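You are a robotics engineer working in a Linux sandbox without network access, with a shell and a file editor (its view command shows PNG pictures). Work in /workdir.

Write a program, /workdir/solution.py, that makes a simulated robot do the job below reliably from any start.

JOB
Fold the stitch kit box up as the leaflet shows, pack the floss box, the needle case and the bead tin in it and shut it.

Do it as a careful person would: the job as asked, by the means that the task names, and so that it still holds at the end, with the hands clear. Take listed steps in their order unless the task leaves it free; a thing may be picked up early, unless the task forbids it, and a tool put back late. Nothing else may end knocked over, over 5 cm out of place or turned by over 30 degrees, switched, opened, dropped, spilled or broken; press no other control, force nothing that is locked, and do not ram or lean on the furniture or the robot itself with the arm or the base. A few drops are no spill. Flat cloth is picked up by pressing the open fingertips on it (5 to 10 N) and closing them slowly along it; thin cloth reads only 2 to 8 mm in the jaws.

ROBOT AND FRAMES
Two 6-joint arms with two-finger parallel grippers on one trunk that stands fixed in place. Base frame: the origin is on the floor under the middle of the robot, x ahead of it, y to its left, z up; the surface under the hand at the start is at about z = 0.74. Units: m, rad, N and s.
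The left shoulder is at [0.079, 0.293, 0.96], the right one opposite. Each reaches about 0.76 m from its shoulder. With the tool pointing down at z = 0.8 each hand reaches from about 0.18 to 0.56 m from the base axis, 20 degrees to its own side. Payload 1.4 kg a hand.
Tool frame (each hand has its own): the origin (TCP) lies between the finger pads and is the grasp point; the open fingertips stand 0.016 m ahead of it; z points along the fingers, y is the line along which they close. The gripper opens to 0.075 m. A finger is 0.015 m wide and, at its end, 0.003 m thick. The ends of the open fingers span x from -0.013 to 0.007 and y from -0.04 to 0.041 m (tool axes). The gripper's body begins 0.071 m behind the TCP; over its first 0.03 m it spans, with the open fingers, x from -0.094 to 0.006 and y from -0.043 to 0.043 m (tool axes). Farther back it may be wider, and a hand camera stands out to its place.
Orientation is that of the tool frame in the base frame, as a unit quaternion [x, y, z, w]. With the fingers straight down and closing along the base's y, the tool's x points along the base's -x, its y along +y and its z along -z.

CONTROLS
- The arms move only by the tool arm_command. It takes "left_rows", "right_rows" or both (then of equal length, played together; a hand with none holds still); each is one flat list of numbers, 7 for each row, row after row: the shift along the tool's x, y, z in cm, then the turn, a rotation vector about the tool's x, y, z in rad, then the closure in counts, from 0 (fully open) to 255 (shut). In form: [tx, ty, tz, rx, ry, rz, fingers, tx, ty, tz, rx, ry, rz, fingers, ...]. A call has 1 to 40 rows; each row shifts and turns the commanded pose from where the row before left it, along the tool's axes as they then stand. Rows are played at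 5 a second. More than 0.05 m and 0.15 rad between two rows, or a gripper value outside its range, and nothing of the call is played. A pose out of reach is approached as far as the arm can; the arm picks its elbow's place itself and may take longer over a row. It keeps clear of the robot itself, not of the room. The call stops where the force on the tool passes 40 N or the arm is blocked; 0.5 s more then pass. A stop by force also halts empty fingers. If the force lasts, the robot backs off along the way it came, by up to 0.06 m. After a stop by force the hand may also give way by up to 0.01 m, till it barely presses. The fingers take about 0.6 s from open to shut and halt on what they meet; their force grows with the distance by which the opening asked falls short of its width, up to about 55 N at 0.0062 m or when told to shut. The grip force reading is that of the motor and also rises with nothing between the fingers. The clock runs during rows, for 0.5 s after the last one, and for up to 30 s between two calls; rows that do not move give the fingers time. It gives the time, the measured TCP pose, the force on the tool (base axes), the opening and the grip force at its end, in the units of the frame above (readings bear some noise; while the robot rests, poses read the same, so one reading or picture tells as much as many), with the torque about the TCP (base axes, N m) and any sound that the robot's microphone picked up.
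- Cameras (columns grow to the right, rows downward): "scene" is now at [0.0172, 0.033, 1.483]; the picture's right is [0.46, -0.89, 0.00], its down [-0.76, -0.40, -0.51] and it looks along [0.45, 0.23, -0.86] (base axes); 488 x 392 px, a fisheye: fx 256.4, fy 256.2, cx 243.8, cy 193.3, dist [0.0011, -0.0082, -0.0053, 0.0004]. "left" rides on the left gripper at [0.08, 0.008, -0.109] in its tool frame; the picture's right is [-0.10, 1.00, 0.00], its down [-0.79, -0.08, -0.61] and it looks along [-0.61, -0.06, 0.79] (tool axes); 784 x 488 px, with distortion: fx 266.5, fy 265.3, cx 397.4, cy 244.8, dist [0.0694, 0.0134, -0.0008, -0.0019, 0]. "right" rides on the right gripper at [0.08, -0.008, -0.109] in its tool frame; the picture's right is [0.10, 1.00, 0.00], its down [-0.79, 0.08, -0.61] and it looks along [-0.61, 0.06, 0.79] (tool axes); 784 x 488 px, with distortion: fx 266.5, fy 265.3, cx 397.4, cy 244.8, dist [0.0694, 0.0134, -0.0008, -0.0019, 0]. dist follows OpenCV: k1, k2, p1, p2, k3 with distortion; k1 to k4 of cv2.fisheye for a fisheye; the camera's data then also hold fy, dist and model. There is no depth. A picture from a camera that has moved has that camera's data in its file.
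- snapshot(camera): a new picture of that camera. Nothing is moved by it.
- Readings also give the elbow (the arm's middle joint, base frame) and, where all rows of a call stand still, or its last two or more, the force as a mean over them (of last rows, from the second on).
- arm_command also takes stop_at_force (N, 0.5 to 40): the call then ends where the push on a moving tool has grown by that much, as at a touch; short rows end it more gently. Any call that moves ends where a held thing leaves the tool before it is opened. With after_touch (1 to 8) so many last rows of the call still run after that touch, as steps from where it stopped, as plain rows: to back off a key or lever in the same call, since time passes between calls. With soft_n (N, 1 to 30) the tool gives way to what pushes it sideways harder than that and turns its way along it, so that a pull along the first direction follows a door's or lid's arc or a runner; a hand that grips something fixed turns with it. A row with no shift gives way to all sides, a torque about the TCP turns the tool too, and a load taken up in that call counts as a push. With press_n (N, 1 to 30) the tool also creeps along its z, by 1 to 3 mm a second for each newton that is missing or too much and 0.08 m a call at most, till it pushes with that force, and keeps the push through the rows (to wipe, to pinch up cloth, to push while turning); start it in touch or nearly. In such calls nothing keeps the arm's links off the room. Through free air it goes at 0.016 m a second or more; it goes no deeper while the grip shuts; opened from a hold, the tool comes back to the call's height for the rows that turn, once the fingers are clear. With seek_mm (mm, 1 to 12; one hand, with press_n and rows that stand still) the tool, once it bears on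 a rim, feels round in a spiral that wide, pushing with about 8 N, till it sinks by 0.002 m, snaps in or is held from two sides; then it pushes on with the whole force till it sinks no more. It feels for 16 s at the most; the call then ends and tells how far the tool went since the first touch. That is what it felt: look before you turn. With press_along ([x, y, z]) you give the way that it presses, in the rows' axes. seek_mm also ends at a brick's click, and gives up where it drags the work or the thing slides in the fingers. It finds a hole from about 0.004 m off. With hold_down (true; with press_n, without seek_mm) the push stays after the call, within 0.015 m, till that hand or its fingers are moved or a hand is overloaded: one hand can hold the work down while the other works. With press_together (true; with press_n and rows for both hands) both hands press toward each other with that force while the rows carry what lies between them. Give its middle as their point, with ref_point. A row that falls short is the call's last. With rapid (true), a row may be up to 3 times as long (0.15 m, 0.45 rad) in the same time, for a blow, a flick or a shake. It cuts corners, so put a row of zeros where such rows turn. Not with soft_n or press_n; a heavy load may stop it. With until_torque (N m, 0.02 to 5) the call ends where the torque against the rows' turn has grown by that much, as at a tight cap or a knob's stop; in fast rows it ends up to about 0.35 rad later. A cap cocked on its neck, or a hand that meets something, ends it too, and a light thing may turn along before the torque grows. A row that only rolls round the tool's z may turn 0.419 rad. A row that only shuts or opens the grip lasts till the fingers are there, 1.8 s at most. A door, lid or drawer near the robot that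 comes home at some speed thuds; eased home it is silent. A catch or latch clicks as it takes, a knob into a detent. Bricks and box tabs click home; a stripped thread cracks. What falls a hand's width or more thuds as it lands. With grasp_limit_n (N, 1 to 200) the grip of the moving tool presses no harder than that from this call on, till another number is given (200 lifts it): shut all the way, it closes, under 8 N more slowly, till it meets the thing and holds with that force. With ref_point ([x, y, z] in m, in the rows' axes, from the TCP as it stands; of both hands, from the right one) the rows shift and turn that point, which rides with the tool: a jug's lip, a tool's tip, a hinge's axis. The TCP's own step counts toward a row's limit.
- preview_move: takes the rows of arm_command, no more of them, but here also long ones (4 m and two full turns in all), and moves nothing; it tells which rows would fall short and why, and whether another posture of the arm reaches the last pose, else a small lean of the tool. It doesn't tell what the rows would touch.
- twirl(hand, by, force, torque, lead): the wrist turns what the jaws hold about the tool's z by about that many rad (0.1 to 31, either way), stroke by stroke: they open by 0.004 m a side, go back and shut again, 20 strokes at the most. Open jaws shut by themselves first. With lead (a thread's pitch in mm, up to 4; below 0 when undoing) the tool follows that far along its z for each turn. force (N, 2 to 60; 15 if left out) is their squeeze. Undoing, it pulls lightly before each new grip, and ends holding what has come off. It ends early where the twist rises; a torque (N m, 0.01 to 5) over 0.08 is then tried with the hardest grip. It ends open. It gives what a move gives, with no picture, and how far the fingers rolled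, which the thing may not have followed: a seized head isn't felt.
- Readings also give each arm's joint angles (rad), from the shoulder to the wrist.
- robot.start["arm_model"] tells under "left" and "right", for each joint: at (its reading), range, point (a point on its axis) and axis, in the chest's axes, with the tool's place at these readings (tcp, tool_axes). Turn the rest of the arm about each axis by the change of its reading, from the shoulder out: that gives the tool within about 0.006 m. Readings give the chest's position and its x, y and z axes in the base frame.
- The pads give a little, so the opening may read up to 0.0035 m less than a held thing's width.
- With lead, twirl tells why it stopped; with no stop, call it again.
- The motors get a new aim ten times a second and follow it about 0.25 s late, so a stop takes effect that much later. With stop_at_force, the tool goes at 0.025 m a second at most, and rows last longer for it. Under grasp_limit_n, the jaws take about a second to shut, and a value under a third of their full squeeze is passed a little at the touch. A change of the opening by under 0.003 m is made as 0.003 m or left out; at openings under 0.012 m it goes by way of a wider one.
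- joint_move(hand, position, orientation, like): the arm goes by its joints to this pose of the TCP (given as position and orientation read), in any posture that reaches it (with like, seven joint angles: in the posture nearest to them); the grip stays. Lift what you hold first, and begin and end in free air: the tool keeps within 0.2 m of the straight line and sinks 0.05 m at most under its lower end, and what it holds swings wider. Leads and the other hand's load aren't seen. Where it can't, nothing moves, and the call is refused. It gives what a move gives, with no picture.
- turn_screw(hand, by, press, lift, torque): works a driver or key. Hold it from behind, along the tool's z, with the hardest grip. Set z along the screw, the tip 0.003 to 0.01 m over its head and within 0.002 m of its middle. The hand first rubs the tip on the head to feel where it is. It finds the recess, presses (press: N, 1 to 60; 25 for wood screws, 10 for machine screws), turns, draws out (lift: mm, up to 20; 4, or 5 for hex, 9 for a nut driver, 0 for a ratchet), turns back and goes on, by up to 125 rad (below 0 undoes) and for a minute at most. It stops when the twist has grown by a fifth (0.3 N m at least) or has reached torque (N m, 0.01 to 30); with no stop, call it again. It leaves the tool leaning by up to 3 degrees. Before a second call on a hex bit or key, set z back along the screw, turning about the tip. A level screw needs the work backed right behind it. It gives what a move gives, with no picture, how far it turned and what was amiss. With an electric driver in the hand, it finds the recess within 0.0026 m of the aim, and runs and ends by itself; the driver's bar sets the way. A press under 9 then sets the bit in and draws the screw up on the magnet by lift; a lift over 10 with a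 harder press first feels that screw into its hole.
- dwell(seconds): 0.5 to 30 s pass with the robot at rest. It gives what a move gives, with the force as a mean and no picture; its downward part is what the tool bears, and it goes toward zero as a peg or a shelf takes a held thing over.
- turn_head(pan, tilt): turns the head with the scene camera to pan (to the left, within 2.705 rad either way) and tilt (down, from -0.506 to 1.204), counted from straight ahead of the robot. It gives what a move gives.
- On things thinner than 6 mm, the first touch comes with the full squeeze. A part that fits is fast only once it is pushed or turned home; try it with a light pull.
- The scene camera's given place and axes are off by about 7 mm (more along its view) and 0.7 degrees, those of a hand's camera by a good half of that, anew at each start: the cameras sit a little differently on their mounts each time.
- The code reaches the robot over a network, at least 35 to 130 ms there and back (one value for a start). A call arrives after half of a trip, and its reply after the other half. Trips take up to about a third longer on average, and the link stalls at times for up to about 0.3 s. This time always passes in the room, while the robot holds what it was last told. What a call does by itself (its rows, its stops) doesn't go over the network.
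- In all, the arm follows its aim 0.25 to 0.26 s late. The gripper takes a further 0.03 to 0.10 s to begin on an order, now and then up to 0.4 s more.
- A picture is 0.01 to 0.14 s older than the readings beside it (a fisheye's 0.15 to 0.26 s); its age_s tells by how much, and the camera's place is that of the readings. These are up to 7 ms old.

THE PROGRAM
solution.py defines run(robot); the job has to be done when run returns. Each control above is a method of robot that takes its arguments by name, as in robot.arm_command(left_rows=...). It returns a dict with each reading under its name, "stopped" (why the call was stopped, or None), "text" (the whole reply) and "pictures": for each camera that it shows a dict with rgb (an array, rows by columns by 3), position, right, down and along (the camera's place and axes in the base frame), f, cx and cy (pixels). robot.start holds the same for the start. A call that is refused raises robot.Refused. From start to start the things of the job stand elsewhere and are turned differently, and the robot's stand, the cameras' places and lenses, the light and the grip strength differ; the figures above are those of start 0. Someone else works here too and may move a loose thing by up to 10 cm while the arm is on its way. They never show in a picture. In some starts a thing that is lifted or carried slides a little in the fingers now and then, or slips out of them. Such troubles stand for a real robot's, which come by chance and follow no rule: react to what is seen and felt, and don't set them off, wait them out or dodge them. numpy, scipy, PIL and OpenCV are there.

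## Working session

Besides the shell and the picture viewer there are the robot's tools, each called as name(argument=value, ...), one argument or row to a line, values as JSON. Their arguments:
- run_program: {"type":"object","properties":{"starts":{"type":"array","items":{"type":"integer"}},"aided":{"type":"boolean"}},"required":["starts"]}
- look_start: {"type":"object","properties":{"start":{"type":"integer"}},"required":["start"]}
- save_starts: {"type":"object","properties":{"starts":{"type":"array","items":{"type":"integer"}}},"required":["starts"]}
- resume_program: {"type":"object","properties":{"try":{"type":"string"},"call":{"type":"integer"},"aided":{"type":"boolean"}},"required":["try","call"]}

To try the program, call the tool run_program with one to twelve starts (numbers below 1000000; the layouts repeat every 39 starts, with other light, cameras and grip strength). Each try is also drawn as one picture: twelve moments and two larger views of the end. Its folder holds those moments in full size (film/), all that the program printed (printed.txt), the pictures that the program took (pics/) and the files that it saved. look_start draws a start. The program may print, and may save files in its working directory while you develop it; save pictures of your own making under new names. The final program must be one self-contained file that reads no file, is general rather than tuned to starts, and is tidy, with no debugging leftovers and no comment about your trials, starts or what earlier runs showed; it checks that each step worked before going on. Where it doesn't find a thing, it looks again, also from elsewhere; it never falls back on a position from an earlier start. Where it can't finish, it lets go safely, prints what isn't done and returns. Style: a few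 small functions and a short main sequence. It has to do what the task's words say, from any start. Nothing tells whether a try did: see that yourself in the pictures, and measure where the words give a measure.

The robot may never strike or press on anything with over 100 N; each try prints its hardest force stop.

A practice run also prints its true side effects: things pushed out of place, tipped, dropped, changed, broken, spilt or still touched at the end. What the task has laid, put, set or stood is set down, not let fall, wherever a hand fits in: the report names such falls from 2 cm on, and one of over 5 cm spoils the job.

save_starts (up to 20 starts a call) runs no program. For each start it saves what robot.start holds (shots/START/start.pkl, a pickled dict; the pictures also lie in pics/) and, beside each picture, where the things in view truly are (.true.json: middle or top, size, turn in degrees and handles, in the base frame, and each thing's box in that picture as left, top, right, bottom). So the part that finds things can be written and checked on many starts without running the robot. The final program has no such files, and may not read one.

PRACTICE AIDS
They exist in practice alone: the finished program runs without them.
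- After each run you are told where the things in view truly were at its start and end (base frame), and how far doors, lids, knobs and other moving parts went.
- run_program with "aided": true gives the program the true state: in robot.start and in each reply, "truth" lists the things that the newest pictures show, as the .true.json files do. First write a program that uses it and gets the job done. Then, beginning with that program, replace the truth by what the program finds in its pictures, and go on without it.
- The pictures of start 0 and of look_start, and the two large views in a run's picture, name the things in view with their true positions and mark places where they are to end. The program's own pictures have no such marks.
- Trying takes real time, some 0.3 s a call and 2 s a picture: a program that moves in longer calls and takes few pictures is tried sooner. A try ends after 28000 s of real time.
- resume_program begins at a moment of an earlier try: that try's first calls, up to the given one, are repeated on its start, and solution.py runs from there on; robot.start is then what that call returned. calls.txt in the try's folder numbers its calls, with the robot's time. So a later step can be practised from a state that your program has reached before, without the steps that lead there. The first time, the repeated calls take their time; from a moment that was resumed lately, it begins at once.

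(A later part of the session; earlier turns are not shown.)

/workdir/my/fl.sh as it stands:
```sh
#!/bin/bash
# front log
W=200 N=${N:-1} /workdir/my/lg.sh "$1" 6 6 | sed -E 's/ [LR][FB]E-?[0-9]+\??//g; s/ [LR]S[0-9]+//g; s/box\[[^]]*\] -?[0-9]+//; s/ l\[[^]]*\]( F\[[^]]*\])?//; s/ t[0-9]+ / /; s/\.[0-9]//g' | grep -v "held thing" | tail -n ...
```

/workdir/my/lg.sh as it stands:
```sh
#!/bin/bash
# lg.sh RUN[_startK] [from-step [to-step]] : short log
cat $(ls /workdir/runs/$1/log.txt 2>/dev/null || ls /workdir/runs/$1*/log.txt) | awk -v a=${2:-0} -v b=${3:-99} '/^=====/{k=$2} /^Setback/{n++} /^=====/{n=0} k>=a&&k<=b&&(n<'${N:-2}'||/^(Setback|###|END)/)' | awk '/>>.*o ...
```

```bash
cd /workdir; cat src/c_arm.py src/d_job.py
```

```text
# ---------------------------------------------------------------- the arms
TIP = frame(p=(0, 0, 16))
JOINTS = [0, 1, 3, 4, 5, 6]
STIFFNESS = np.array([72, 72, 72, 9, 9, 9]) * 1000.0  # of the joints, in N mm / rad
MOST_LAG = 112  # the arm counts as blocked when it trails its command by much more


def rotvec(R):
    return Rotation.from_matrix(R).as_rotvec()


def turned(vector):
    return Rotation.from_rotvec(vector).as_matrix()


def pose(tip, along=-Z, closing=Y):
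    """A fingertip pose from the way the fingers point and the line on which they close."""
    z = unit(along)
    y = unit(closing - z * (z @ closing))
    return frame(np.column_stack([np.cross(y, z), y, z]), tip)


def blend(A, B, share):
    return frame(turned(share * rotvec(B[:3, :3] @ A[:3, :3].T)) @ A[:3, :3], A[:3, 3] + share * (B[:3, 3] - A[:3, 3]))


def between(start, goal, speed, turn):
    """Even steps from one state to another; a state gives each hand's (command, gap)."""
    legs = [(hand, *start[hand], *goal[hand]) for hand in goal]
    count = max(max(np.linalg.norm(B[:3, 3] - A[:3, 3]) / speed, np.degrees(np.linalg.norm(rotvec(A[:3, :3].T @ B[:3, :3]))) / turn)
                for _, A, _, B, _ in legs)
    return [{hand: (blend(A, B, share), a + share * (b - a)) for hand, A, a, B, b in legs}
            for share in np.linspace(0, 1, max(1, int(np.ceil(count))) + 1)[1:]]


class Hand:
    """One arm. Its poses are those of the point between the fingertips."""

    def __init__(self, name, start):
        self.name = name
        self.side = 1 if name == 'left' else -1
        model = start['arm_model'][name]
        chest = np.array(start['chest position']) * 1000 - TABLE_Z * Z
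        self.rest = np.array(model['at'])[JOINTS]
        self.limits = np.array(model['range'])[JOINTS]
        self.pivots = np.array(model['point'])[JOINTS] * 1000 + chest
        self.axes = np.array([unit(model['axis'][j]) for j in JOINTS])
        self.home = frame(Rotation.from_matrix(np.transpose(model['tool_axes'])).as_matrix(), np.array(model['tcp']) * 1000 + chest) @ TIP
        self.error = np.zeros(6)
        self.mount = np.zeros(3)
        self.note(start)
        self.aim = self.read
        self.adrift = False  # whether the command is known only roughly
        self.gap = 75.0

    def note(self, reply):
        n = self.name
        self.read = frame(Rotation.from_quat(reply[n + '_orientation']).as_matrix(), np.array(reply[n + '_position']) * 1000 - TABLE_Z * Z) @ TIP
        self.joints = np.array(reply[n + '_joint angles'])[JOINTS]
        self.force = np.array(reply[n + '_ft_force'])
        self.width = reply[n + '_grip_width'] * 1000

    def rows(self, steps):
        """The rows that take the command through these (pose, gap) steps."""
        rows = []
        for T, self.gap in steps:
            step = TIP @ np.linalg.inv(self.aim) @ T @ np.linalg.inv(TIP)
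            rows += [*step[:3, 3] / 10, *rotvec(step[:3, :3]), np.clip(255 * (1 - self.gap / 75), 0, 255)]
            self.aim = T
        return [float(value) for value in rows]

    def true(self):
        return frame(turned(np.radians(self.error[3:])) @ self.read[:3, :3], self.read[:3, 3] + self.error[:3])

    def tip(self):
        return self.true()[:3, 3]

    def away(self, point):
        """The level way from the shoulder to a point."""
        return np.array([*np.subtract(point[:2], self.pivots[0, :2]), 0])

    def forward(self, joints):
        """The pose at these joint angles, and its Jacobian."""
        T, pivots, axes = np.eye(4), [], []
        for pivot, axis, angle in zip(self.pivots, self.axes, joints - self.rest):
            pivots.append(apply(T, pivot))
            axes.append(T[:3, :3] @ axis)
            T = T @ about(turned(axis * angle), pivot)
        T = T @ self.home
        return T, np.vstack([np.cross(axes, T[:3, 3] - pivots).T, np.transpose(axes)])

    def solve(self, target):
        """Joint angles for a pose, and the mm by which they miss it. Its place counts most."""
        joints, weight = np.array([0.5 * -self.side, 0.9, 1.1, 0.6, 1.57, 0]), np.array([1, 1, 1, 40, 40, 40])
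        low, high = self.limits.T + [[0.07, 0.07, 0.42, 0.07, 0.07, 0.07], [-0.07] * 6]
        for _ in range(60):
            T, J = self.forward(joints)
            miss = weight * np.r_[target[:3, 3] - T[:3, 3], rotvec(target[:3, :3] @ T[:3, :3].T)]
            J = J * weight[:, None]
            J[:, np.where(miss @ J < 0, joints <= low, joints >= high)] = 0
            step = np.linalg.solve(J.T @ J + (100 * np.linalg.norm(miss) + 1) * np.eye(6), miss @ J)
            if abs(step).max() < 2e-4:
                break
            joints = np.clip(joints + step / max(1, abs(step).max() / 0.4), low, high)
        return joints, np.linalg.norm(miss)

    def nearest(self, target):
        """The pose itself or, where a joint would come to its end, that place with the hand leaning."""
        joints, miss = self.solve(target)
        return target if miss < 0.1 else self.forward(joints)[0]

    def reaches(self, target):
        """Whether a pose is within the joints' ranges, with the camera clear of the trunk."""
        joints, miss = self.solve(target)
        return miss < 1 and abs(joints[:, None] - self.limits).min() > 0.13 and apply(target, (105, 0, -125))[0] > 172

    def aim_for(self, target, push=None):
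        """The command that brings the fingertips to a true pose while they push with a force."""
        target = frame(turned(-np.radians(self.error[3:])) @ target[:3, :3], target[:3, 3] - self.error[:3])
        if push is None:
            return target
        joints = self.solve(target)[0]
        T, J = self.forward(joints)
        bend = J[:3].T @ push / STIFFNESS
        return target @ np.linalg.inv(T) @ self.forward(joints + bend / max(1, np.linalg.norm(J[:3] @ bend) / MOST_LAG))[0]


class Rig:
    """The robot with its two hands and its cameras."""

    def __init__(self, robot):
        self.robot = robot
        self.left, self.right = self.hands = [Hand(name, robot.start) for name in ('left', 'right')]
        self.head_error = None
        self.clicks = 0
        self.swaying = False  # the soft arms swing on for a while after a move, unseen by their readings

    def note(self, reply):
        for hand in self.hands:
            hand.note(reply)
        self.clicks += ''.join(re.findall(r'heard:.*', reply['text'])).count('click')
        return reply

    def dwell(self, seconds):
        self.note(self.robot.dwell(seconds=seconds))
        self.swaying = False

    def play(self, paths, speed=30, turn=7, wait=0, laden=False, **options):
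        """Move hands together through lists of (command, gap of the fingers), by at most
        `speed` mm and `turn` degrees a row, and then keep still for `wait` rows."""
        state = {hand: (hand.aim, hand.gap) for hand in self.hands}
        plan = [state]
        for i in range(max(map(len, paths.values()))):
            goal = {**state, **{hand: path[min(i, len(path) - 1)] for hand, path in paths.items()}}
            for row in between(state, goal, speed, turn):
                plan += between(plan[-1], {**row, **{hand: (hand.nearest(row[hand][0]), row[hand][1]) for hand in paths}}, 46, 8.3)
            state = goal
        state, plan = plan[0], plan[1:] + plan[-1:] * wait
        moving, breaks, self.swaying = list(paths), 0, True
        while plan:
            rows = {hand.name + '_rows': hand.rows([row[hand] for row in plan[:40]]) for hand in moving}
            reply = self.note(self.robot.arm_command(**rows, **options))
            short = dict(re.findall(r'(left|right) hand out of reach.*?short by ([\d.]+) m', reply['text']))
            if not reply['stopped'] and not short:
                state, plan = plan[:40][-1], plan[40:]
                continue
            row = re.search(r'row (\d+)', reply['text'])
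            last = int(row[1]) - 1 if row else len(plan[:40]) - 1
            for hand in self.hands:
                hand.aim, hand.gap = plan[last][hand]
                if reply['stopped']:
                    hand.aim, hand.adrift = hand.read, False
                elif hand.name in short:
                    back = ([state] + plan)[last][hand][0][:3, 3] - hand.aim[:3, 3]
                    hand.aim = frame(p=back * 1000 * float(short[hand.name]) / (np.linalg.norm(back) + 0.1)) @ hand.aim
                    hand.adrift = True
            # Card that springs from between the fingers stops a call too, which does no harm.
            check(not reply['stopped'] or 'left the tool' in reply['stopped'] and not laden, reply['stopped'])
            check(breaks < 7, 'a hand cannot get there')
            state, rest = {hand: (hand.aim, hand.gap) for hand in self.hands}, plan[last + bool(short):]
            plan = rest and between(state, rest[0], 15, turn) + rest[1:]
            moving, breaks = self.hands, breaks + 1

    def realign(self, hand):
        """In free air, make the command exact again after a move has fallen short."""
        T = hand.aim @ np.linalg.inv(TIP)
        self.note(self.robot.joint_move(hand=hand.name, position=((T[:3, 3] + TABLE_Z * Z) / 1000).tolist(),
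                                        orientation=Rotation.from_matrix(T[:3, :3]).as_quat().tolist(), like=np.insert(hand.joints, 2, 0).tolist()))
        hand.adrift = False

    def view(self, hand=None, sure=False):
        """A new picture from a hand's camera, or from the head's."""
        name = hand.name if hand else 'scene'
        if hand and self.swaying:
            self.dwell(1.6)
        view = View(self.robot.snapshot(camera=name)['pictures'][name], hand and hand.read[:3, 3])
        if hand:
            view.read[:3, 3] += hand.read[:3, :3] @ hand.mount
            view.prior = view.error = hand.error * (1 if sure else 0.7)
        elif self.head_error is not None:
            view.prior = view.error = self.head_error
            view.spread = view.spread / 20
        return view

    def find_mount(self, hand):
        """Learn how a camera sits on its hand from where it sees the open fingertips."""
        view = self.view(hand)
        view.error = np.zeros(6)
        corners = np.array([(7, -39.3, -1), (7, 39.3, -1)])
        finger = (view.light < 0.36) & (np.ptp(view.rgb, axis=2) < 0.06)
        rays = []
        for x, y in view.project(apply(hand.read, corners))[0].astype(int):
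            labels = cv2.connectedComponents(finger[y - 30:y + 30, x - 30:x + 30].astype(np.uint8))[1]
            if not labels[-1].any():
                return False
            rows, columns = np.nonzero(labels == np.bincount(labels[-1][labels[-1] > 0]).argmax())
            pixel = np.array([columns[rows < rows.min() + 3].mean() + x - 30, rows.min() + y - 30.5])
            rays.append(hand.read[:3, :3].T @ view.read[:3, :3] @ [*(pixel - view.centre) / view.f, 1])
        depths, miss = np.linalg.lstsq(np.column_stack([-rays[0], rays[1]]), corners[1] - corners[0], rcond=None)[:2]
        shift = corners.mean(0) - depths @ rays / 2 - apply(np.linalg.inv(hand.read), view.read[:3, 3])
        if miss[0] > 9 or np.linalg.norm(shift) > 20:
            return False
        hand.mount = hand.mount + shift
        return True


# ---------------------------------------------------------------- looking and moving about
# Places (x, y, yaw) of the box at which both hands reach it.
CROSSWISE = 390, 60, 0
PACKING = 400, -20, 8


class Bench:
    """The table with the box and the items on it, as the robot sees and moves them."""

    def __init__(self, robot):
        self.rig = Rig(robot)
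        self.left, self.right = self.rig.hands
        self.box = Box((400, 100, 0))
        self.items = make_items()
        self.near_edge = self.right_edge = None
        self.grip = None  # the right hand's pose in box axes, while it holds the front wall
        self.in_work = {}  # the folds that a setback may leave at any of some angles

    def go(self, paths, **options):
        """Move hands through lists of (true pose, gap[, force pushed with])."""
        self.rig.play({hand: [(hand.aim_for(step[0], *step[2:]), step[1]) for step in path] for hand, path in paths.items()}, **options)

    def at(self, u, v, z=0.0):
        return apply(flat_frame(*self.box.place), (u, v, z))

    def hinge(self, name):
        """The middle of a crease that lies on the table, and the way out from it."""
        point, _, out = crease(name)
        T = flat_frame(*self.box.place)
        return apply(T, point), T[:3, :3] @ out

    def travel(self, goals, gap):
        """Take hands to poses, over whatever of the box stands near their way."""
        paths = {}
        for hand, T in goals.items():
            height = self.box.height_near(np.linspace(hand.tip(), T[:3, 3], 12)) + 25
            paths[hand] = [(raised(P, max(0, height - P[2, 3])), opening) for P, opening in ((hand.true(), hand.gap), (T, gap))] + [(T, gap)]
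        self.go(paths, speed=42, turn=8)
        for hand in goals:
            if hand.adrift:
                self.rig.realign(hand)

    def park(self, *hands):
        spots = {hand: np.array([[330, 260 * hand.side, 0]]) for hand in hands}
        self.travel({hand: pose(spot[0] + max(150, self.box.height_near(spot) + 40) * Z, leaning(-Y * hand.side, 10)) for hand, spot in spots.items()}, 75)

    def stand_aside(self, *hands):
        """Take hands out of the head camera's view of the table."""
        self.travel({hand: pose((200, 470 * hand.side, 200), -Z, rot(Z, 30 * hand.side) @ Y) for hand in hands}, 75)

    def withdraw(self):
        """Set the box level, let go of it and take both hands clear."""
        for hand in self.rig.hands:
            if hand is self.right and self.grip is not None:
                self.shift(self.box.place)
            T, gap = hand.true(), min(75, hand.width + 25) if hand.width > 1 else 0
            back = T @ frame(p=-60 * Z)
            self.go({hand: [(T, gap)] * 3 + [(back, gap), (raised(back, max(0, 150 - back[2, 3])), gap)]}, speed=20)
        self.grip = None
        self.park(*self.rig.hands)

    def look(self, *cameras, moved=(8, 8, 4), loose=None, unknown=None):
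        """Fit the box to new pictures from hands, or from the head (None). `loose` gives the
        spread of folds that may be a little off, `unknown` the angles that others may have."""
        views = [self.rig.view(hand) for hand in cameras]
        before, loose = self.box.place, dict(loose or {})
        if unknown:
            self.box.scan(views, unknown)
            self.box.fit(views, moved, loose)
            self.box.scan(views, unknown)
            loose.update(dict.fromkeys(unknown, 6))
        support = self.box.fit(views, moved, loose)
        seen(self, cameras, views, support, loose)
        check(all(self.box.missing(view) < 0.25 for hand, view in zip(cameras, views) if hand), 'the box is not seen where it was')
        for hand, view in zip(cameras, views):
            if hand:
                hand.error = view.error
        check(apart(before, self.box.place) < 30, 'the box has moved')
        return views

    def find_box(self):
        """Seek the box all over the table: at first turned any way, later about as it was."""
        view, spread = self.rig.view(), 180 if self.rig.head_error is None else 40
        share = self.box.search(view, self.box.place[2] + np.arange(-spread, spread, 5))
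        support = self.box.fit([view], reaches=(16, 10, 6, 4, 4))
        seen(self, [None], [view], support, None, f'share {share:.2f}')
        check(share > 0.35, 'the box is not seen')
        return view

    def recover(self):
        """After a setback let go of everything, and see how the box stands now."""
        self.withdraw()
        for hand in self.rig.hands:
            hand.error = np.zeros(6)
        self.find_box()
        if self.in_work:
            self.look(None, *self.rig.hands, unknown=self.in_work)

    def survey(self):
        """Find the table's edges and the blank, and learn how the cameras sit."""
        self.stand_aside(*self.rig.hands)
        self.rig.note(self.rig.robot.turn_head(pan=0.0, tilt=1.1))
        view = self.find_box()
        self.near_edge = 450 - table_edge(view, np.array([450, 0, 0]), -X, 380)
        self.right_edge = -330 - table_edge(view, np.array([480, -330, 0]), -Y, 130)
        self.park(*self.rig.hands)
        for hand in self.rig.hands:
            for _ in range(4):
                if self.rig.find_mount(hand):
                    break
                self.go({hand: [(frame(p=(35, -15 * hand.side, 0)) @ hand.true(), 75)]})
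        self.rig.head_error = self.look(None, *self.rig.hands, moved=(15, 15, 4))[0].error
        note('edges', self.near_edge, self.right_edge, 'mounts', self.left.mount, self.right.mount)

    # ---- moving the box
    def touch_pose(self, hand, point):
        """Fingertips on a point, leaning away from the other hand, and outward as far as the reach asks."""
        lean = np.clip((np.linalg.norm(hand.away(point)) - 400) / 4.5, 0, 50)
        roll = np.interp(point[0], (250, 310), (-35 * hand.side, 0))
        return pose(point, leaning(hand.away(point), lean) - 0.35 * hand.side * Y, rot(Z, -roll) @ Y)

    def drag(self, goal, spots):
        """Slide the blank to a place with fingertips pressed on it. spots: hand -> (u, v)"""
        start = self.box.place
        way = np.array([*(goal[:2] - start[:2]), wrap(goal[2] - start[2])])
        places = [start + share * way for share in np.linspace(0, 1, 2 + int(abs(way[2]) / 15))]
        tracks = {hand: [self.touch_pose(hand, apply(flat_frame(*place), (*spot, CARD))) for place in places] for hand, spot in spots.items()}
        self.go({hand: [(raised(track[0], 60), 0)] for hand, track in tracks.items()}, speed=40)
        self.look(next(iter(spots)))
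        self.go({hand: [(track[0], 0), (track[0], 0, -5 * Z)] + [(B, 0, -5 * Z + 3.5 * (B - A)[:3, 3] / (apart(A[:, 3], B[:, 3]) + 1)) for A, B in zip(track, track[1:])]
                 for hand, track in tracks.items()}, speed=15)
        show(self, 'dragged', *spots)
        self.go({hand: [(track[-1], 0), (raised(track[-1], 60), 0)] for hand, track in tracks.items()})
        self.box.place = places[-1]
        self.find_box()

    def turn_blank(self, goal):
        """Turn the flat blank by two opposite ears, in strokes that keep the hands side by side."""
        for _ in range(8):
            place, left = self.box.place, wrap(goal[2] - self.box.place[2])
            if abs(left) < 8 and apart(goal, place) < 20:
                return
            middle = np.array([goal[0], goal[1] + 110 * (left < -40)])  # keeps the lid's sweep off the items
            if abs(place[1] - middle[1]) > 150 or place[1] > 220 or place[0] < 362 or place[1] < middle[1] - 50 and left < -40:
                hand = self.left if place[1] > -50 else self.right
                self.park(self.right if hand is self.left else self.left)
                self.drag(np.array([*middle, place[2]]), {hand: (0, 45)})
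                continue
            strokes = []
            for spot in ((110, 95), (-110, 95), (110, -95), (-110, -95)):
                skew = wrap(np.degrees(np.arctan2(spot[1], spot[0])) + place[2] - 90)
                if abs(skew) < 60:
                    turn = np.clip(skew + left, -55, 55) - skew
                    strokes.append((abs(left - turn) + 0.1 * abs(skew + turn / 2), turn, spot))
            _, turn, spot = min(strokes)
            self.drag(np.array([*middle, place[2] + turn]), {self.left: spot, self.right: -np.array(spot)})
        raise Setback('the blank does not slide')

    def take(self, hand, grip):
        """Grip an upright wall. grip: the hand's pose in box axes."""
        self.travel({hand: raised(flat_frame(*self.box.place) @ grip, 55)}, 45)
        self.look(hand)
        T = flat_frame(*self.box.place) @ grip
        self.go({hand: [(T, 45), (T, 0)]}, speed=20, wait=3, grasp_limit_n=30)
        show(self, 'gripped', hand)
        check(0.8 < hand.width < 16, 'the wall is not in the fingers')

    def release(self, hand):
        T = hand.true()
        self.go({hand: [(T, 40)] * 2 + [(raised(T, 60), 40)]}, speed=20)

    def slide(self, hand, grip, goal, tilt=0):
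        """Slide the gripped box to a place, and tip it onto its front edge."""
        start, path = np.r_[self.box.place, self.box.folds['base']], []
        way = np.array([*(goal[:2] - start[:2]), wrap(goal[2] - start[2]), tilt - start[3]])
        for share in np.linspace(0, 1, 2 + int(abs(way[2:]).max() / 12))[1:]:
            self.box.place, self.box.folds['base'] = (start + share * way)[:3], (start + share * way)[3]
            path.append((self.box.frames()['base'] @ grip, 0))
        self.go({hand: path + [(*path[-1], -4 * Z)]}, speed=20, turn=5)
        show(self, 'slid', hand)

    def bring(self, goal):
        """See that the box, with its front not yet folded, stands at a place."""
        goal = np.array(goal, float)
        sides = [s for s in (1, -1) if self.box.folds['side', s] > 60]
        if not sides:
            self.turn_blank(goal)
        elif apart(goal, self.box.place) > 25 or abs(wrap(goal[2] - self.box.place[2])) > 10:
            hand, other = self.rig.hands[::sides[0]]
            s = min(sides, key=lambda s: np.linalg.norm(hand.away(self.at(90 * s, 0))))
            grip = pose((90 * s, 0, 20), leaning(-Y, 15), X)
            self.park(other)
            self.take(hand, grip)
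            self.slide(hand, grip, goal)
            self.release(hand)
            self.look(None, hand, moved=(15, 15, 10), loose={('side', s): 5 for s in sides})

    def shift(self, goal, tilt=0):
        """Hold the box by its folded front wall with the right hand, and slide it to a place."""
        if self.grip is None:
            self.take(self.right, pose((-20, -68, 18)))
            self.grip = pose((-20, -68, 18))
        self.slide(self.right, self.grip, np.array(goal, float), tilt)

    def set_free(self):
        if self.grip is not None:
            self.release(self.right)
            self.grip = None

    def hold(self, hand, u, v, lean=33):
        """Press the card down at a point; gives the hand's pose."""
        def finger():
            return pose(self.at(u, v, CARD), leaning(-Y * hand.side, lean) + self.touch_pose(hand, self.at(u, v))[0, 2] * X)

        self.travel({hand: raised(finger(), 65)}, 0)
        self.look(hand)
        self.go({hand: [(finger(), 0), (finger(), 0, -18 * Z)]}, speed=14)
        return finger()

    def let_go(self, hand, held):
        self.go({hand: [(held, 0), (raised(held, 70), 0)]})
```

```bash
cd /workdir; cat src/a_geom.py; sed -n 60,215p src/b_vis.py; sed -n 1,75p my/src_060/f_fold.py; grep -n "def raise_front" -A22 my/src_060/f_fold.py
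```

```text
import itertools
import re

import cv2
import numpy as np
from scipy.optimize import least_squares
from scipy.spatial.transform import Rotation

# Lengths are in mm and angles in degrees; heights count from the table top.
TABLE_Z = 740.0
X, Y, Z = np.eye(3)


class Setback(Exception):
    """A step has not come off."""


def check(ok, complaint):
    if not ok:
        raise Setback(complaint)


def unit(v):
    return np.asarray(v, float) / np.linalg.norm(v)


def rot(axis, deg):
    return Rotation.from_rotvec(unit(axis) * np.radians(deg)).as_matrix()


def frame(R=np.eye(3), p=(0, 0, 0)):
    T = np.eye(4)
    T[:3, :3], T[:3, 3] = R, p
    return T


def about(R, point):
    """The rigid motion that turns by R round a point."""
    return frame(R, point - R @ point)


def apply(T, points):
    return np.asarray(points, float) @ T[:3, :3].T + T[:3, 3]


def flat_frame(x, y, yaw):
    return frame(rot(Z, yaw), (x, y, 0))


def wrap(deg):
    return (deg + 180) % 360 - 180


def leaning(toward, deg):
    """The way that leans by deg from straight down toward a level direction."""
    return np.sin(np.radians(deg)) * unit(toward) - np.cos(np.radians(deg)) * Z


def raised(T, height):
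    return frame(p=height * Z) @ T


def apart(a, b):
    """The level distance between two places."""
    return np.linalg.norm(np.subtract(a[:2], b[:2]))


def polar(out, deg):
    """The way that rises by deg from a level direction."""
    return np.cos(np.radians(deg)) * out + np.sin(np.radians(deg)) * Z


def bearing(way, out):
    """The angle by which a way rises from a level direction, from -90 to 270."""
    return wrap(np.degrees(np.arctan2(way[2], way @ out)) - 90) + 90


# ---------------------------------------------------------------- the blank
# Box axes: u along the front wall, v from the front wall to the lid, z up.
CARD = 2.8


def mirrored(half):
    return half + [(-u, v) for u, v in half[::-1]]


def make_panels():
    """name: (parent, a point of its crease, direction away from the crease, outline).
    The base's crease is the front edge, over which the box is tipped."""
    panels = {
        'base': (None, (0, -73), (0, 1), mirrored([(86.5, -71.6), (86.5, 71.6)])),
        'front': ('base', (0, -71.6), (0, -1), mirrored([(87.8, -119.6), (87.8, -71.6)])),
        'top': ('front', (0, -119.6), (0, -1), mirrored([(84.5, -126.5), (84.5, -119.6)])),
        'inner': ('top', (0, -126.5), (0, -1), mirrored([(81, -170.9), (84.2, -126.5)])),
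        'back': ('base', (0, 71.6), (0, 1), mirrored([(86.7, 71.6), (86.7, 119.6)])),
        'lid': ('back', (0, 119.6), (0, 1), mirrored([(83.2, 119.6), (83.2, 252.5)])),
        'flap': ('lid', (0, 252.5), (0, 1), mirrored([(77, 252.5), (77, 272), (73, 285), (65, 292.5)])),
    }
    halves = {
        'side': ('base', (86.5, 0), (1, 0), [(86.5, -68.2), (134.4, -68.2), (134.4, 68.2), (86.5, 68.2)]),
        'front ear': ('side', (0, -68.2), (0, -1), [(90.7, -68.2), (90.7, -126.6), (122.1, -126.6), (132.4, -106.7), (132.6, -68.2)]),
        'back ear': ('side', (0, 68.2), (0, 1), [(90.2, 68.2), (132.6, 68.2), (132.6, 101.7), (122.5, 122.4), (90.2, 122.4)]),
        'wing': ('lid', (82, 0), (1, 0), [(83.2, 125.2), (93, 127.4), (101.4, 133.6), (113.4, 150.3), (122.1, 167.7), (122.1, 229.2), (83.2, 244.2)]),
        'tab': ('inner', None, None, [(31, -174.4), (64, -174.4), (64, -170.9), (31, -170.9)]),
    }
    for s in (-1, 1):
        for name, (parent, point, out, outline) in halves.items():
            panels[name, s] = ((parent, s) if parent in halves else parent,
                               point and (s * point[0], point[1]), out and (s * out[0], out[1]),
                               [(s * u, v) for u, v in outline[::s]])
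    return panels


PANELS = make_panels()
CREASES = [name for name, panel in PANELS.items() if panel[1]]
SLOTS = [[(s * 30, -67.6), (s * 66.5, -67.6), (s * 66.5, -62.9), (s * 30, -62.9)][::-s] for s in (-1, 1)]


def crease(name):
    """A point and the axis of a panel's crease in the flat blank, and the way out from it."""
    _, point, out, _ = PANELS[name]
    out = np.array([*out, 0.0])
    return np.array([*point, CARD / 2]), np.cross(out, Z), out


def panel_frames(root, folds):
    """For each panel, the motion that takes it from the flat blank to its place."""
    frames = {}
    for name, (parent, point, _, _) in PANELS.items():
        frames[name] = frames[parent] if parent else root
        if point:
            point, axis, _ = crease(name)
            frames[name] = frames[name] @ about(rot(axis, folds[name]), point)
    return frames
        rays = np.column_stack([(np.asarray(pixels) - self.centre) / self.f, np.ones(len(pixels))]) @ T[:3, :3].T
        return T[:3, 3] + rays * ((height - T[2, 3]) / np.minimum(rays[:, 2:], -1e-3))

    def inside(self, pixels, margin=2):
        return ((pixels > margin) & (pixels < np.array(self.size) - 1 - margin)).all(-1)


def lookup(image, pixels):
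    pixels = np.asarray(pixels, np.float32).reshape(len(pixels), -1, 2)
    return cv2.remap(image, pixels[..., 0], pixels[..., 1], cv2.INTER_LINEAR)


def table_edge(view, start, outward, span):
    """How far from a point the table ends in a level direction: where its light drops most."""
    steps = np.arange(0, 330, 4)
    points = np.array([start + a * np.cross(outward, Z) + b * outward for a in np.arange(-span, span, 10) for b in steps])
    pixels = view.project(points)[0].reshape(-1, len(steps), 2)
    light = np.percentile(lookup(view.light, pixels), 85, axis=0)
    drop = light[:-4] - light[4:]
    return steps[2 + np.argmax(drop > min(0.12, 0.8 * drop.max()))] + 4


def rim_samples(outline, spacing=5.0):
    """Points along both faces' edges of a panel, and the edges' directions."""
    points, tangents = [], []
    for a, b in zip(np.array(outline), np.roll(outline, -1, 0)):
        n = max(1, int(np.linalg.norm(b - a) / spacing))
        for z in (0, CARD):
            points += [[*(a + (b - a) * (i + 0.5) / n), z] for i in range(n)]
            tangents += [[*unit(b - a), 0]] * n
    return np.array(points), np.array(tangents)


RIMS = {name: rim_samples(panel[3]) for name, panel in PANELS.items()}
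RIMS['base'] = tuple(np.vstack(parts) for parts in zip(RIMS['base'], *[rim_samples(slot, 4) for slot in SLOTS]))
CORNERS = {name: np.array([(*p, z) for p in panel[3] for z in (0, CARD)]) for name, panel in PANELS.items()}


def ancestors(name):
    return [name] + ancestors(PANELS[name][0]) if name else []


def silhouette(view, frames):
    """The pixels that the card would cover."""
    mask = np.zeros(view.size[::-1], np.uint8)
    for name, T in frames.items():
        pixels, q = view.project(apply(T, np.vstack([CORNERS[name], RIMS[name][0]])))
        pixels = pixels[q[:, 2] > 15]
        if len(pixels) > 2:
            cv2.fillConvexPoly(mask, cv2.convexHull((pixels * 16).astype(np.int32)), 1, shift=4)
        if name == 'base':
            for slot in SLOTS:
                faces = [view.project(apply(T, [(*p, z) for p in slot])) for z in (0, CARD)]
                if min(q[:, 2].min() for _, q in faces) > 15:
                    area, hole = cv2.intersectConvexConvex(*[pixels.astype(np.float32) for pixels, _ in faces])
                    if area > 20:
                        cv2.fillConvexPoly(mask, (hole * 16).astype(np.int32), 0, shift=4)
    return mask.astype(np.float32)


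def outline_offsets(view, frames, reach):
    """Seek the card's outline across the model's. Gives, for each point of it: its panel, its
    place, the pixels that it moves per mm, the pixels that it is off and the variance of that."""
    mask = silhouette(view, frames)
    names = np.concatenate([[i] * len(RIMS[name][0]) for i, name in enumerate(frames)])
    points = np.vstack([apply(T, RIMS[name][0]) for name, T in frames.items()])
    tangents = np.vstack([RIMS[name][1] @ T[:3, :3].T for name, T in frames.items()])
    pixels, q = view.project(points)
    along = view.project(points + tangents)[0] - pixels
    normals = along[:, ::-1] * (1, -1) / (np.linalg.norm(along, axis=1, keepdims=True) + 1e-9)
    ahead, behind = (lookup(mask, pixels + s * 1.5 * normals)[:, 0] for s in (1, -1))
    normals *= np.sign(behind - ahead)[:, None]
    steps = np.arange(-reach, reach) + 0.5
    lines = pixels[:, None] + steps[:, None] * normals[:, None]
    keep = (q[:, 2] > 30) & view.inside(pixels) & (abs(behind - ahead) > 0.7)
    if not keep.any():
        return None
    names, points, q, normals, lines = (a[keep] for a in (names, points, q, normals, lines))
    covered = lookup(mask, lines) > 0.5
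    room = np.minimum(*[np.cumprod(half, 1)[:, 2:].sum(1) for half in
                        (covered[:, reach - 1::-1] | (steps[reach:] < 2), ~covered[:, reach:] | (steps[reach:] < 2))]) + 2
    seen = lookup(view.card, lines) * (abs(steps) < room[:, None])
    score = np.cumsum(np.pad(seen, ((0, 0), (1, 0))), 1) * 1.5
    chance = np.exp(score - score.max(1, keepdims=True))
    chance /= chance.sum(1, keepdims=True)
    places = np.arange(-reach, reach + 1)
    offsets = chance @ places
    variance = chance @ places ** 2 - offsets ** 2
    clear = (score.max(1) - np.maximum(score[:, 0], score[:, -1]) > 1.5) & (room > min(reach / 2, 12) - 1)
    slope = np.column_stack([normals, -(normals * q[:, :2]).sum(1) / q[:, 2]]) * view.f / q[:, 2:]
    return tuple(a[clear] for a in (names, points, slope @ view.pose()[:3, :3].T, offsets, variance))


class Box:
    """What is known of the box: its place on the table and the angle of each fold."""

    def __init__(self, place):
        self.place = np.array(place, float)
        self.folds = dict.fromkeys(CREASES, 0.0)

    def frames(self, folds=None):
        return panel_frames(flat_frame(*self.place), {**self.folds, **(folds or {})})

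    def height_near(self, way):
        """How high the card stands near some points."""
        rims = np.vstack([apply(T, RIMS[name][0]) for name, T in self.frames().items()])
        return rims[np.linalg.norm(rims[:, None, :2] - way[:, :2], axis=2).min(1) < 60, 2].max(initial=0)

    def search(self, view, turns=range(0, 360, 5), cell=5):
        """Find the place afresh, by laying the outline over a plan of the table."""
        xs, ys = np.arange(-100, 1000, cell), np.arange(-700, 800, cell)
        plan = lookup(view.card, view.project(np.array([(x, y, 0) for x in xs for y in ys]))[0].reshape(len(xs), -1, 2))
        half, eye, best = 320 // cell, view.pose()[:3, 3], -np.inf
        for yaw in turns:
            shape = np.zeros((2 * half + 1,) * 2, np.uint8)
            for name, T in panel_frames(flat_frame(*self.place[:2], yaw), self.folds).items():
                points = apply(T, CORNERS[name])
                shadow = (eye + (points - eye) * eye[2] / (eye[2] - points[:, 2:]))[:, :2] - self.place[:2]
                cv2.fillConvexPoly(shape, cv2.convexHull(np.round(shadow[:, ::-1] / cell + half).astype(np.int32)), 1)
            pattern = 1.5 * shape - 0.5 * cv2.dilate(shape, np.ones((7, 7)))
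            _, score, _, (j, i) = cv2.minMaxLoc(cv2.matchTemplate(plan, pattern.astype(np.float32), cv2.TM_CCORR))
            if score > best:
                best, place, share = score, (xs[i + half], ys[j + half], wrap(yaw)), score / shape.sum()
        self.place = np.array(place, float)
        return share

    def agreement(self, views, folds=None):
        """How well the card's shape, with these folds, agrees with pictures."""
        return sum((silhouette(view, self.frames(folds)) * view.card).sum() for view in views)

    def scan(self, views, unknown):
        """Set some folds to those of their possible angles that agree best with pictures."""
        def merit(folds):
            return self.agreement(views, folds) - 3 * sum(abs(angle - self.folds[name]) for name, angle in folds.items())

        self.folds.update(max((dict(zip(unknown, angles)) for angles in itertools.product(*unknown.values())), key=merit))

    def missing(self, view):
        """The share of the card's shape in which a picture shows bare table."""
        shape = silhouette(view, self.frames()) > 0
        bare = (view.card < -0.5) & (np.ptp(view.rgb, axis=2) < 0.12)
        return (bare & shape).sum() / (((bare | (view.card > 0.5)) & shape).sum() + 1)

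    def fit(self, views, moved=(5, 5, 3), loose=None, reaches=(48, 32, 24, 16, 10, 6, 6, 4, 4)):
        """Fit the place, the folds in `loose` (name: spread) and the cameras' errors to pictures."""
        loose = loose or {}
        spread = np.concatenate([moved, list(loose.values())] + [v.spread for v in views])
        prior = np.concatenate([self.place, [self.folds[n] for n in loose]] + [v.prior for v in views])
        state = np.concatenate([prior[:3 + len(loose)]] + [v.error for v in views])
        for reach in reaches:
            frames = self.frames()
            rows = [r for r in (self.equations(frames, v, i, len(views), loose, reach) for i, v in enumerate(views)) if r]
            if not rows:
                return 0
            J, offsets, variance = (np.concatenate(part) for part in zip(*rows))
            step = np.zeros(len(state))


# ---------------------------------------------------------------- folding
class Job(Packer):
    """The folds, in the leaflet's order. Creases spring back, so each is bent well past square."""

    def lift_edge(self, hand, holder, held, name, length, lifting, tops):
        """Raise a flat panel's edge: push a finger pad against it and carry it up by friction.
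        The pad is sent to each of `tops` in turn, until it has passed the first."""
        gap, push = 60, 10

        def finger(point):
            T = pose(point, leaning(-out, 4), out * np.sign(out[1]))
            return frame(p=-T[:3, 1] * np.sign(out[1]) * gap / 2) @ T

        def carrying(a):
            force = min(lifting, a / 2) + max(0, a - tops[0]) / 7
            return finger(hinge + length * polar(out, a)), gap, force * polar(out, a + 90) - push * polar(out, a)

        hinge, out = self.hinge(name)
        self.travel({hand: finger(hinge + (length + 14) * out + 30 * Z)}, gap)
        self.look(hand)
        hinge, out = self.hinge(name)
        edge = hinge + length * out - CARD / 2 * Z
        self.go({hand: [(finger(edge + 11 * out + 8 * Z), gap), (finger(edge + 10 * out), gap, -5 * Z), (finger(edge), gap, -5 * Z - push * out)],
                 holder: [(held, 0, -18 * Z)] * 2 + [(held, 0, -18 * Z + 0.6 * push * out)]}, speed=9)
        show(self, 'in', hand, holder)
        self.go({hand: [carrying(a) for a in (5, 13, 25)]}, speed=3)
        for top in tops:
            self.go({hand: [carrying(top)]}, speed=3)
            angle = bearing(hand.tip() + gap / 2 * out - hinge, out)
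            show(self, f'up {angle:.0f}', hand, holder)
            if angle > tops[0]:
                break
        self.go({hand: [(finger(hinge + (length + 12) * polar(out, angle)), gap), (finger(edge + 20 * out + 55 * Z), gap)], holder: [(held, 0, -18 * Z)]}, speed=15)

    def fold_over(self, hand, name, angle=150):
        """Go under a raised side with the shut fingers and push it over, harder while they lag."""
        hinge, out = self.hinge(name)

        def finger(point):
            return pose(point, leaning(-out, 42), out * np.sign(out[1]))

        self.go({hand: [(finger(hinge + 70 * out + 25 * Z), 0)]})
        self.go({hand: [(finger(hinge + 65 * out + 2 * Z), 0), (finger(hinge + 37 * out + 5 * Z), 0, -2 * out)]}, speed=8)
        show(self, 'under', hand)
        reached, force = 0, 2
        for _ in range(18):
            aim = min(reached + 28, angle + 10)
            self.go({hand: [(finger(hinge + 34 * polar(out, aim)), 0, force * polar(out, (reached + aim) / 2 + 90))]}, speed=6)
            reached = bearing(hand.tip() - hinge, out)
            show(self, f'over {reached:.0f} {force:.0f}', hand)
            force = np.clip(force + (aim - reached) / 7, 0, 22)
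            if reached > angle:
                break
        self.rig.dwell(6)
        self.go({hand: [(finger(hinge + 35 * polar(out, 100)), 0), (finger(hinge + 45 * out + 70 * Z), 0)]}, speed=20)

    def fold_side(self, s):
        name, (hand, holder) = ('side', s), self.rig.hands[::s]
        self.bring((np.clip(self.near_edge + 120, 378, 450), 0, 90))
        self.in_work = {name: range(0, 110, 6)}
        self.travel({hand: pose(self.at(s * 160, 0, 80), leaning(-Y * hand.side, 12))}, 0)
        held = self.hold(holder, -s * 22, 0)
        if self.box.folds[name] < 12:
            self.lift_edge(hand, holder, held, name, 47.9, 6.5, (46, 54, 62))
        else:
            self.look(hand, loose={name: 5})
        self.fold_over(hand, name)
        self.let_go(holder, held)
        self.box.folds.update({name: 90, ('front ear', s): -30, ('back ear', s): -30})
        self.look(None, holder, hand, unknown=self.in_work)
        check(self.box.folds[name] > 80, 'the side springs back')

    def swing_ear(self, hand, name, angle):
113:    def raise_front(self, held):
114-        """Break the front crease: lift the edge, go under it and push the wall up."""
115-        self.lift_edge(self.right, self.left, held, 'front', 99.3, 4, (25,))
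116-        self.go({self.right: [self.fork(-122, 28, 42, 0)]})
117-        self.go({self.right: [self.fork(inward, z, 42, 0, push) for inward, z, push in (
118-            (-115, 4, (0, 0)), (-84, 4, (1, 0)), (-58, 18, (2, 1)), (-36, 32, (3, 3)), (-20, 42, (4, 1.5)), (-8, 44, (4, 0)))]}, speed=10)
119-        show(self, 'f70', self.right)
120-        self.go({self.right: [self.fork(-55, 28, 42, 0), self.fork(-100, 20, 48, 0)]}, speed=20)
121-        self.box.folds.update(front=20, top=28)
122-        self.look(None, self.left, unknown={'front': range(0, 70, 8)})
123-
124-    def roll_front(self):
125-        """Hold the front wall up with one finger, roll the inner wall over with the other, and squeeze."""
126-        for steps in ([(-115, 14, 55, 58), (-70, 14, 55, 58), (-35, 22, 55, 58, (1, 0)), (-18, 25, 55, 58, (1.5, -1))],
127-                      [(-9, 25, 48, 56, (2, -2)), (-6, 25, 35, 50, (2, -3)), (-5, 24, 20, 42, (2, -5))],
128-                      [(-4, 20, 5, 36, (1, -7)), (-3, 8, 0, 33, (0, -9))]):
129-            self.go({self.right: [self.fork(*step) for step in steps]}, speed=10, turn=5)
130-            show(self, 'roll', self.right)
131-        for gap in (24, 14):
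132-            self.go({self.right: [self.fork(-1.5, 9, 0, gap)]}, speed=3, wait=5, grasp_limit_n=50)
133-            show(self, f'gap{gap}', self.right)
134-
135-    def hook_tabs(self, held):
```

```bash
cd /workdir; for d in runs/05[3-9]* runs/06*; do if grep -q "===== 6" $d/log.txt 2>/dev/null; then echo "$(basename $d) $(grep -E '^##### 6' $d/log.txt | cut -d' ' -f3-6) $(N=9 my/lg.sh $(basename $d) 6 6 | grep -c Setback) | $(N=1 my/fl.sh $(basename $d) 30 | grep -E ' (up|f70) ' | sed -E 's/.*\| //' | tr '\n' ';')"; fi; done
```

```text
054_start19 call 154 t311 True 1 |  FW4 WT78 IW13; FW59 WT85 IW8;
058_start29 call 156 t314 True 0 |  WT57 IW14; FW84 WT35 IW1;
058_start34 call 163 t340 True 0 |  FW1 WT45 IW13; FW86 WT26 IW1;
058_start9 call 155 t329 True 0 |  FW7 WT56 IW12; FW84 WT63 IW2;
059_start0 call 216 t425 True 0 |  FW8 WT71 IW13; FW79 WT56 IW4;
059_start10 call 227 t455 True 0 |  FW7 WT73 IW12; FW52 WT86 IW8;
059_start23 call 166 t332 True 0 |  WT52 IW14; FW90 WT30 IW1;
059_start29 call 218 t414 True 0 |  FW7 WT64 IW11; FW68 WT72 IW6;
059_start5 call 182 t376 True 0 |  FW7 WT68 IW13; FW59 WT62 IW7;
060_start13 call 177 t345 True 0 |  FW5 WT81 IW11; FW64 WT83 IW6;
060_start21 call 174 t352 True 0 |  WT61 IW14; FW90 WT34 IW1;
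060_start27 call 273 t555 True 1 |  FW5 WT84 IW12; FW41 WT96 IW8;
060_start28 call 183 t373 True 0 |  FW8 WT80 IW11; FW35 WT104 IW8; FW61 WT52 IW1; FW90 WT49 IW-1;
060_start35 call 199 t404 True 0 |  WT78 IW12; FW2 WT54; FW38 WT61 IW1; FW79 WT73 IW1;
062_start27 call 296 t640 False 4 |  FW12 WT26 IW14; WT7 IW-1; FW31 WT33 IW12; FW90 WT16 IW5;
063_start27 call 208 t436 True 0 |  WT48 IW23; WT85 IW6; FW43 WT78 IW6; FW90 WT74 IW5;
064_start27 call 178 t374 True 0 |  FW4 WT84 IW14;
066_start1 call 306 t630 False 4 |  FW5 WT41 IW20; FW59 WT31 IW6; FW90 WT24 IW4; FW90 WT13 IW4; FW16 WT76 IW6; FW88 WT63 IW4;
066_start2 call 219 t463 True 0 |  FW10 WT90 IW11; FW90 WT44 IW2;
066_start24 call 293 t576 False 4 |  WT33 IW24; FW32 WT31 IW14; FW11 WT66 IW13; FW90 WT66 IW12;
066_start25 call 310 t633 True 2 |  FW8 WT64 IW30; FW90 WT38 IW11;
066_start26 call 263 t555 False 4 |  WT34 IW35; FW90 WT12 IW31;
066_start3 call 265 t563 True 1 |  FW4 WT82 IW17; FW90 WT40 IW5;
066_start4 call 286 t613 False 4 |  WT31 IW27; FW31 WT22 IW27; FW78 WT19 IW29;
066_start7 call 267 t525 True 1 |  WT27 IW20; FW9 WT91 IW18; FW90 WT44 IW7;
```

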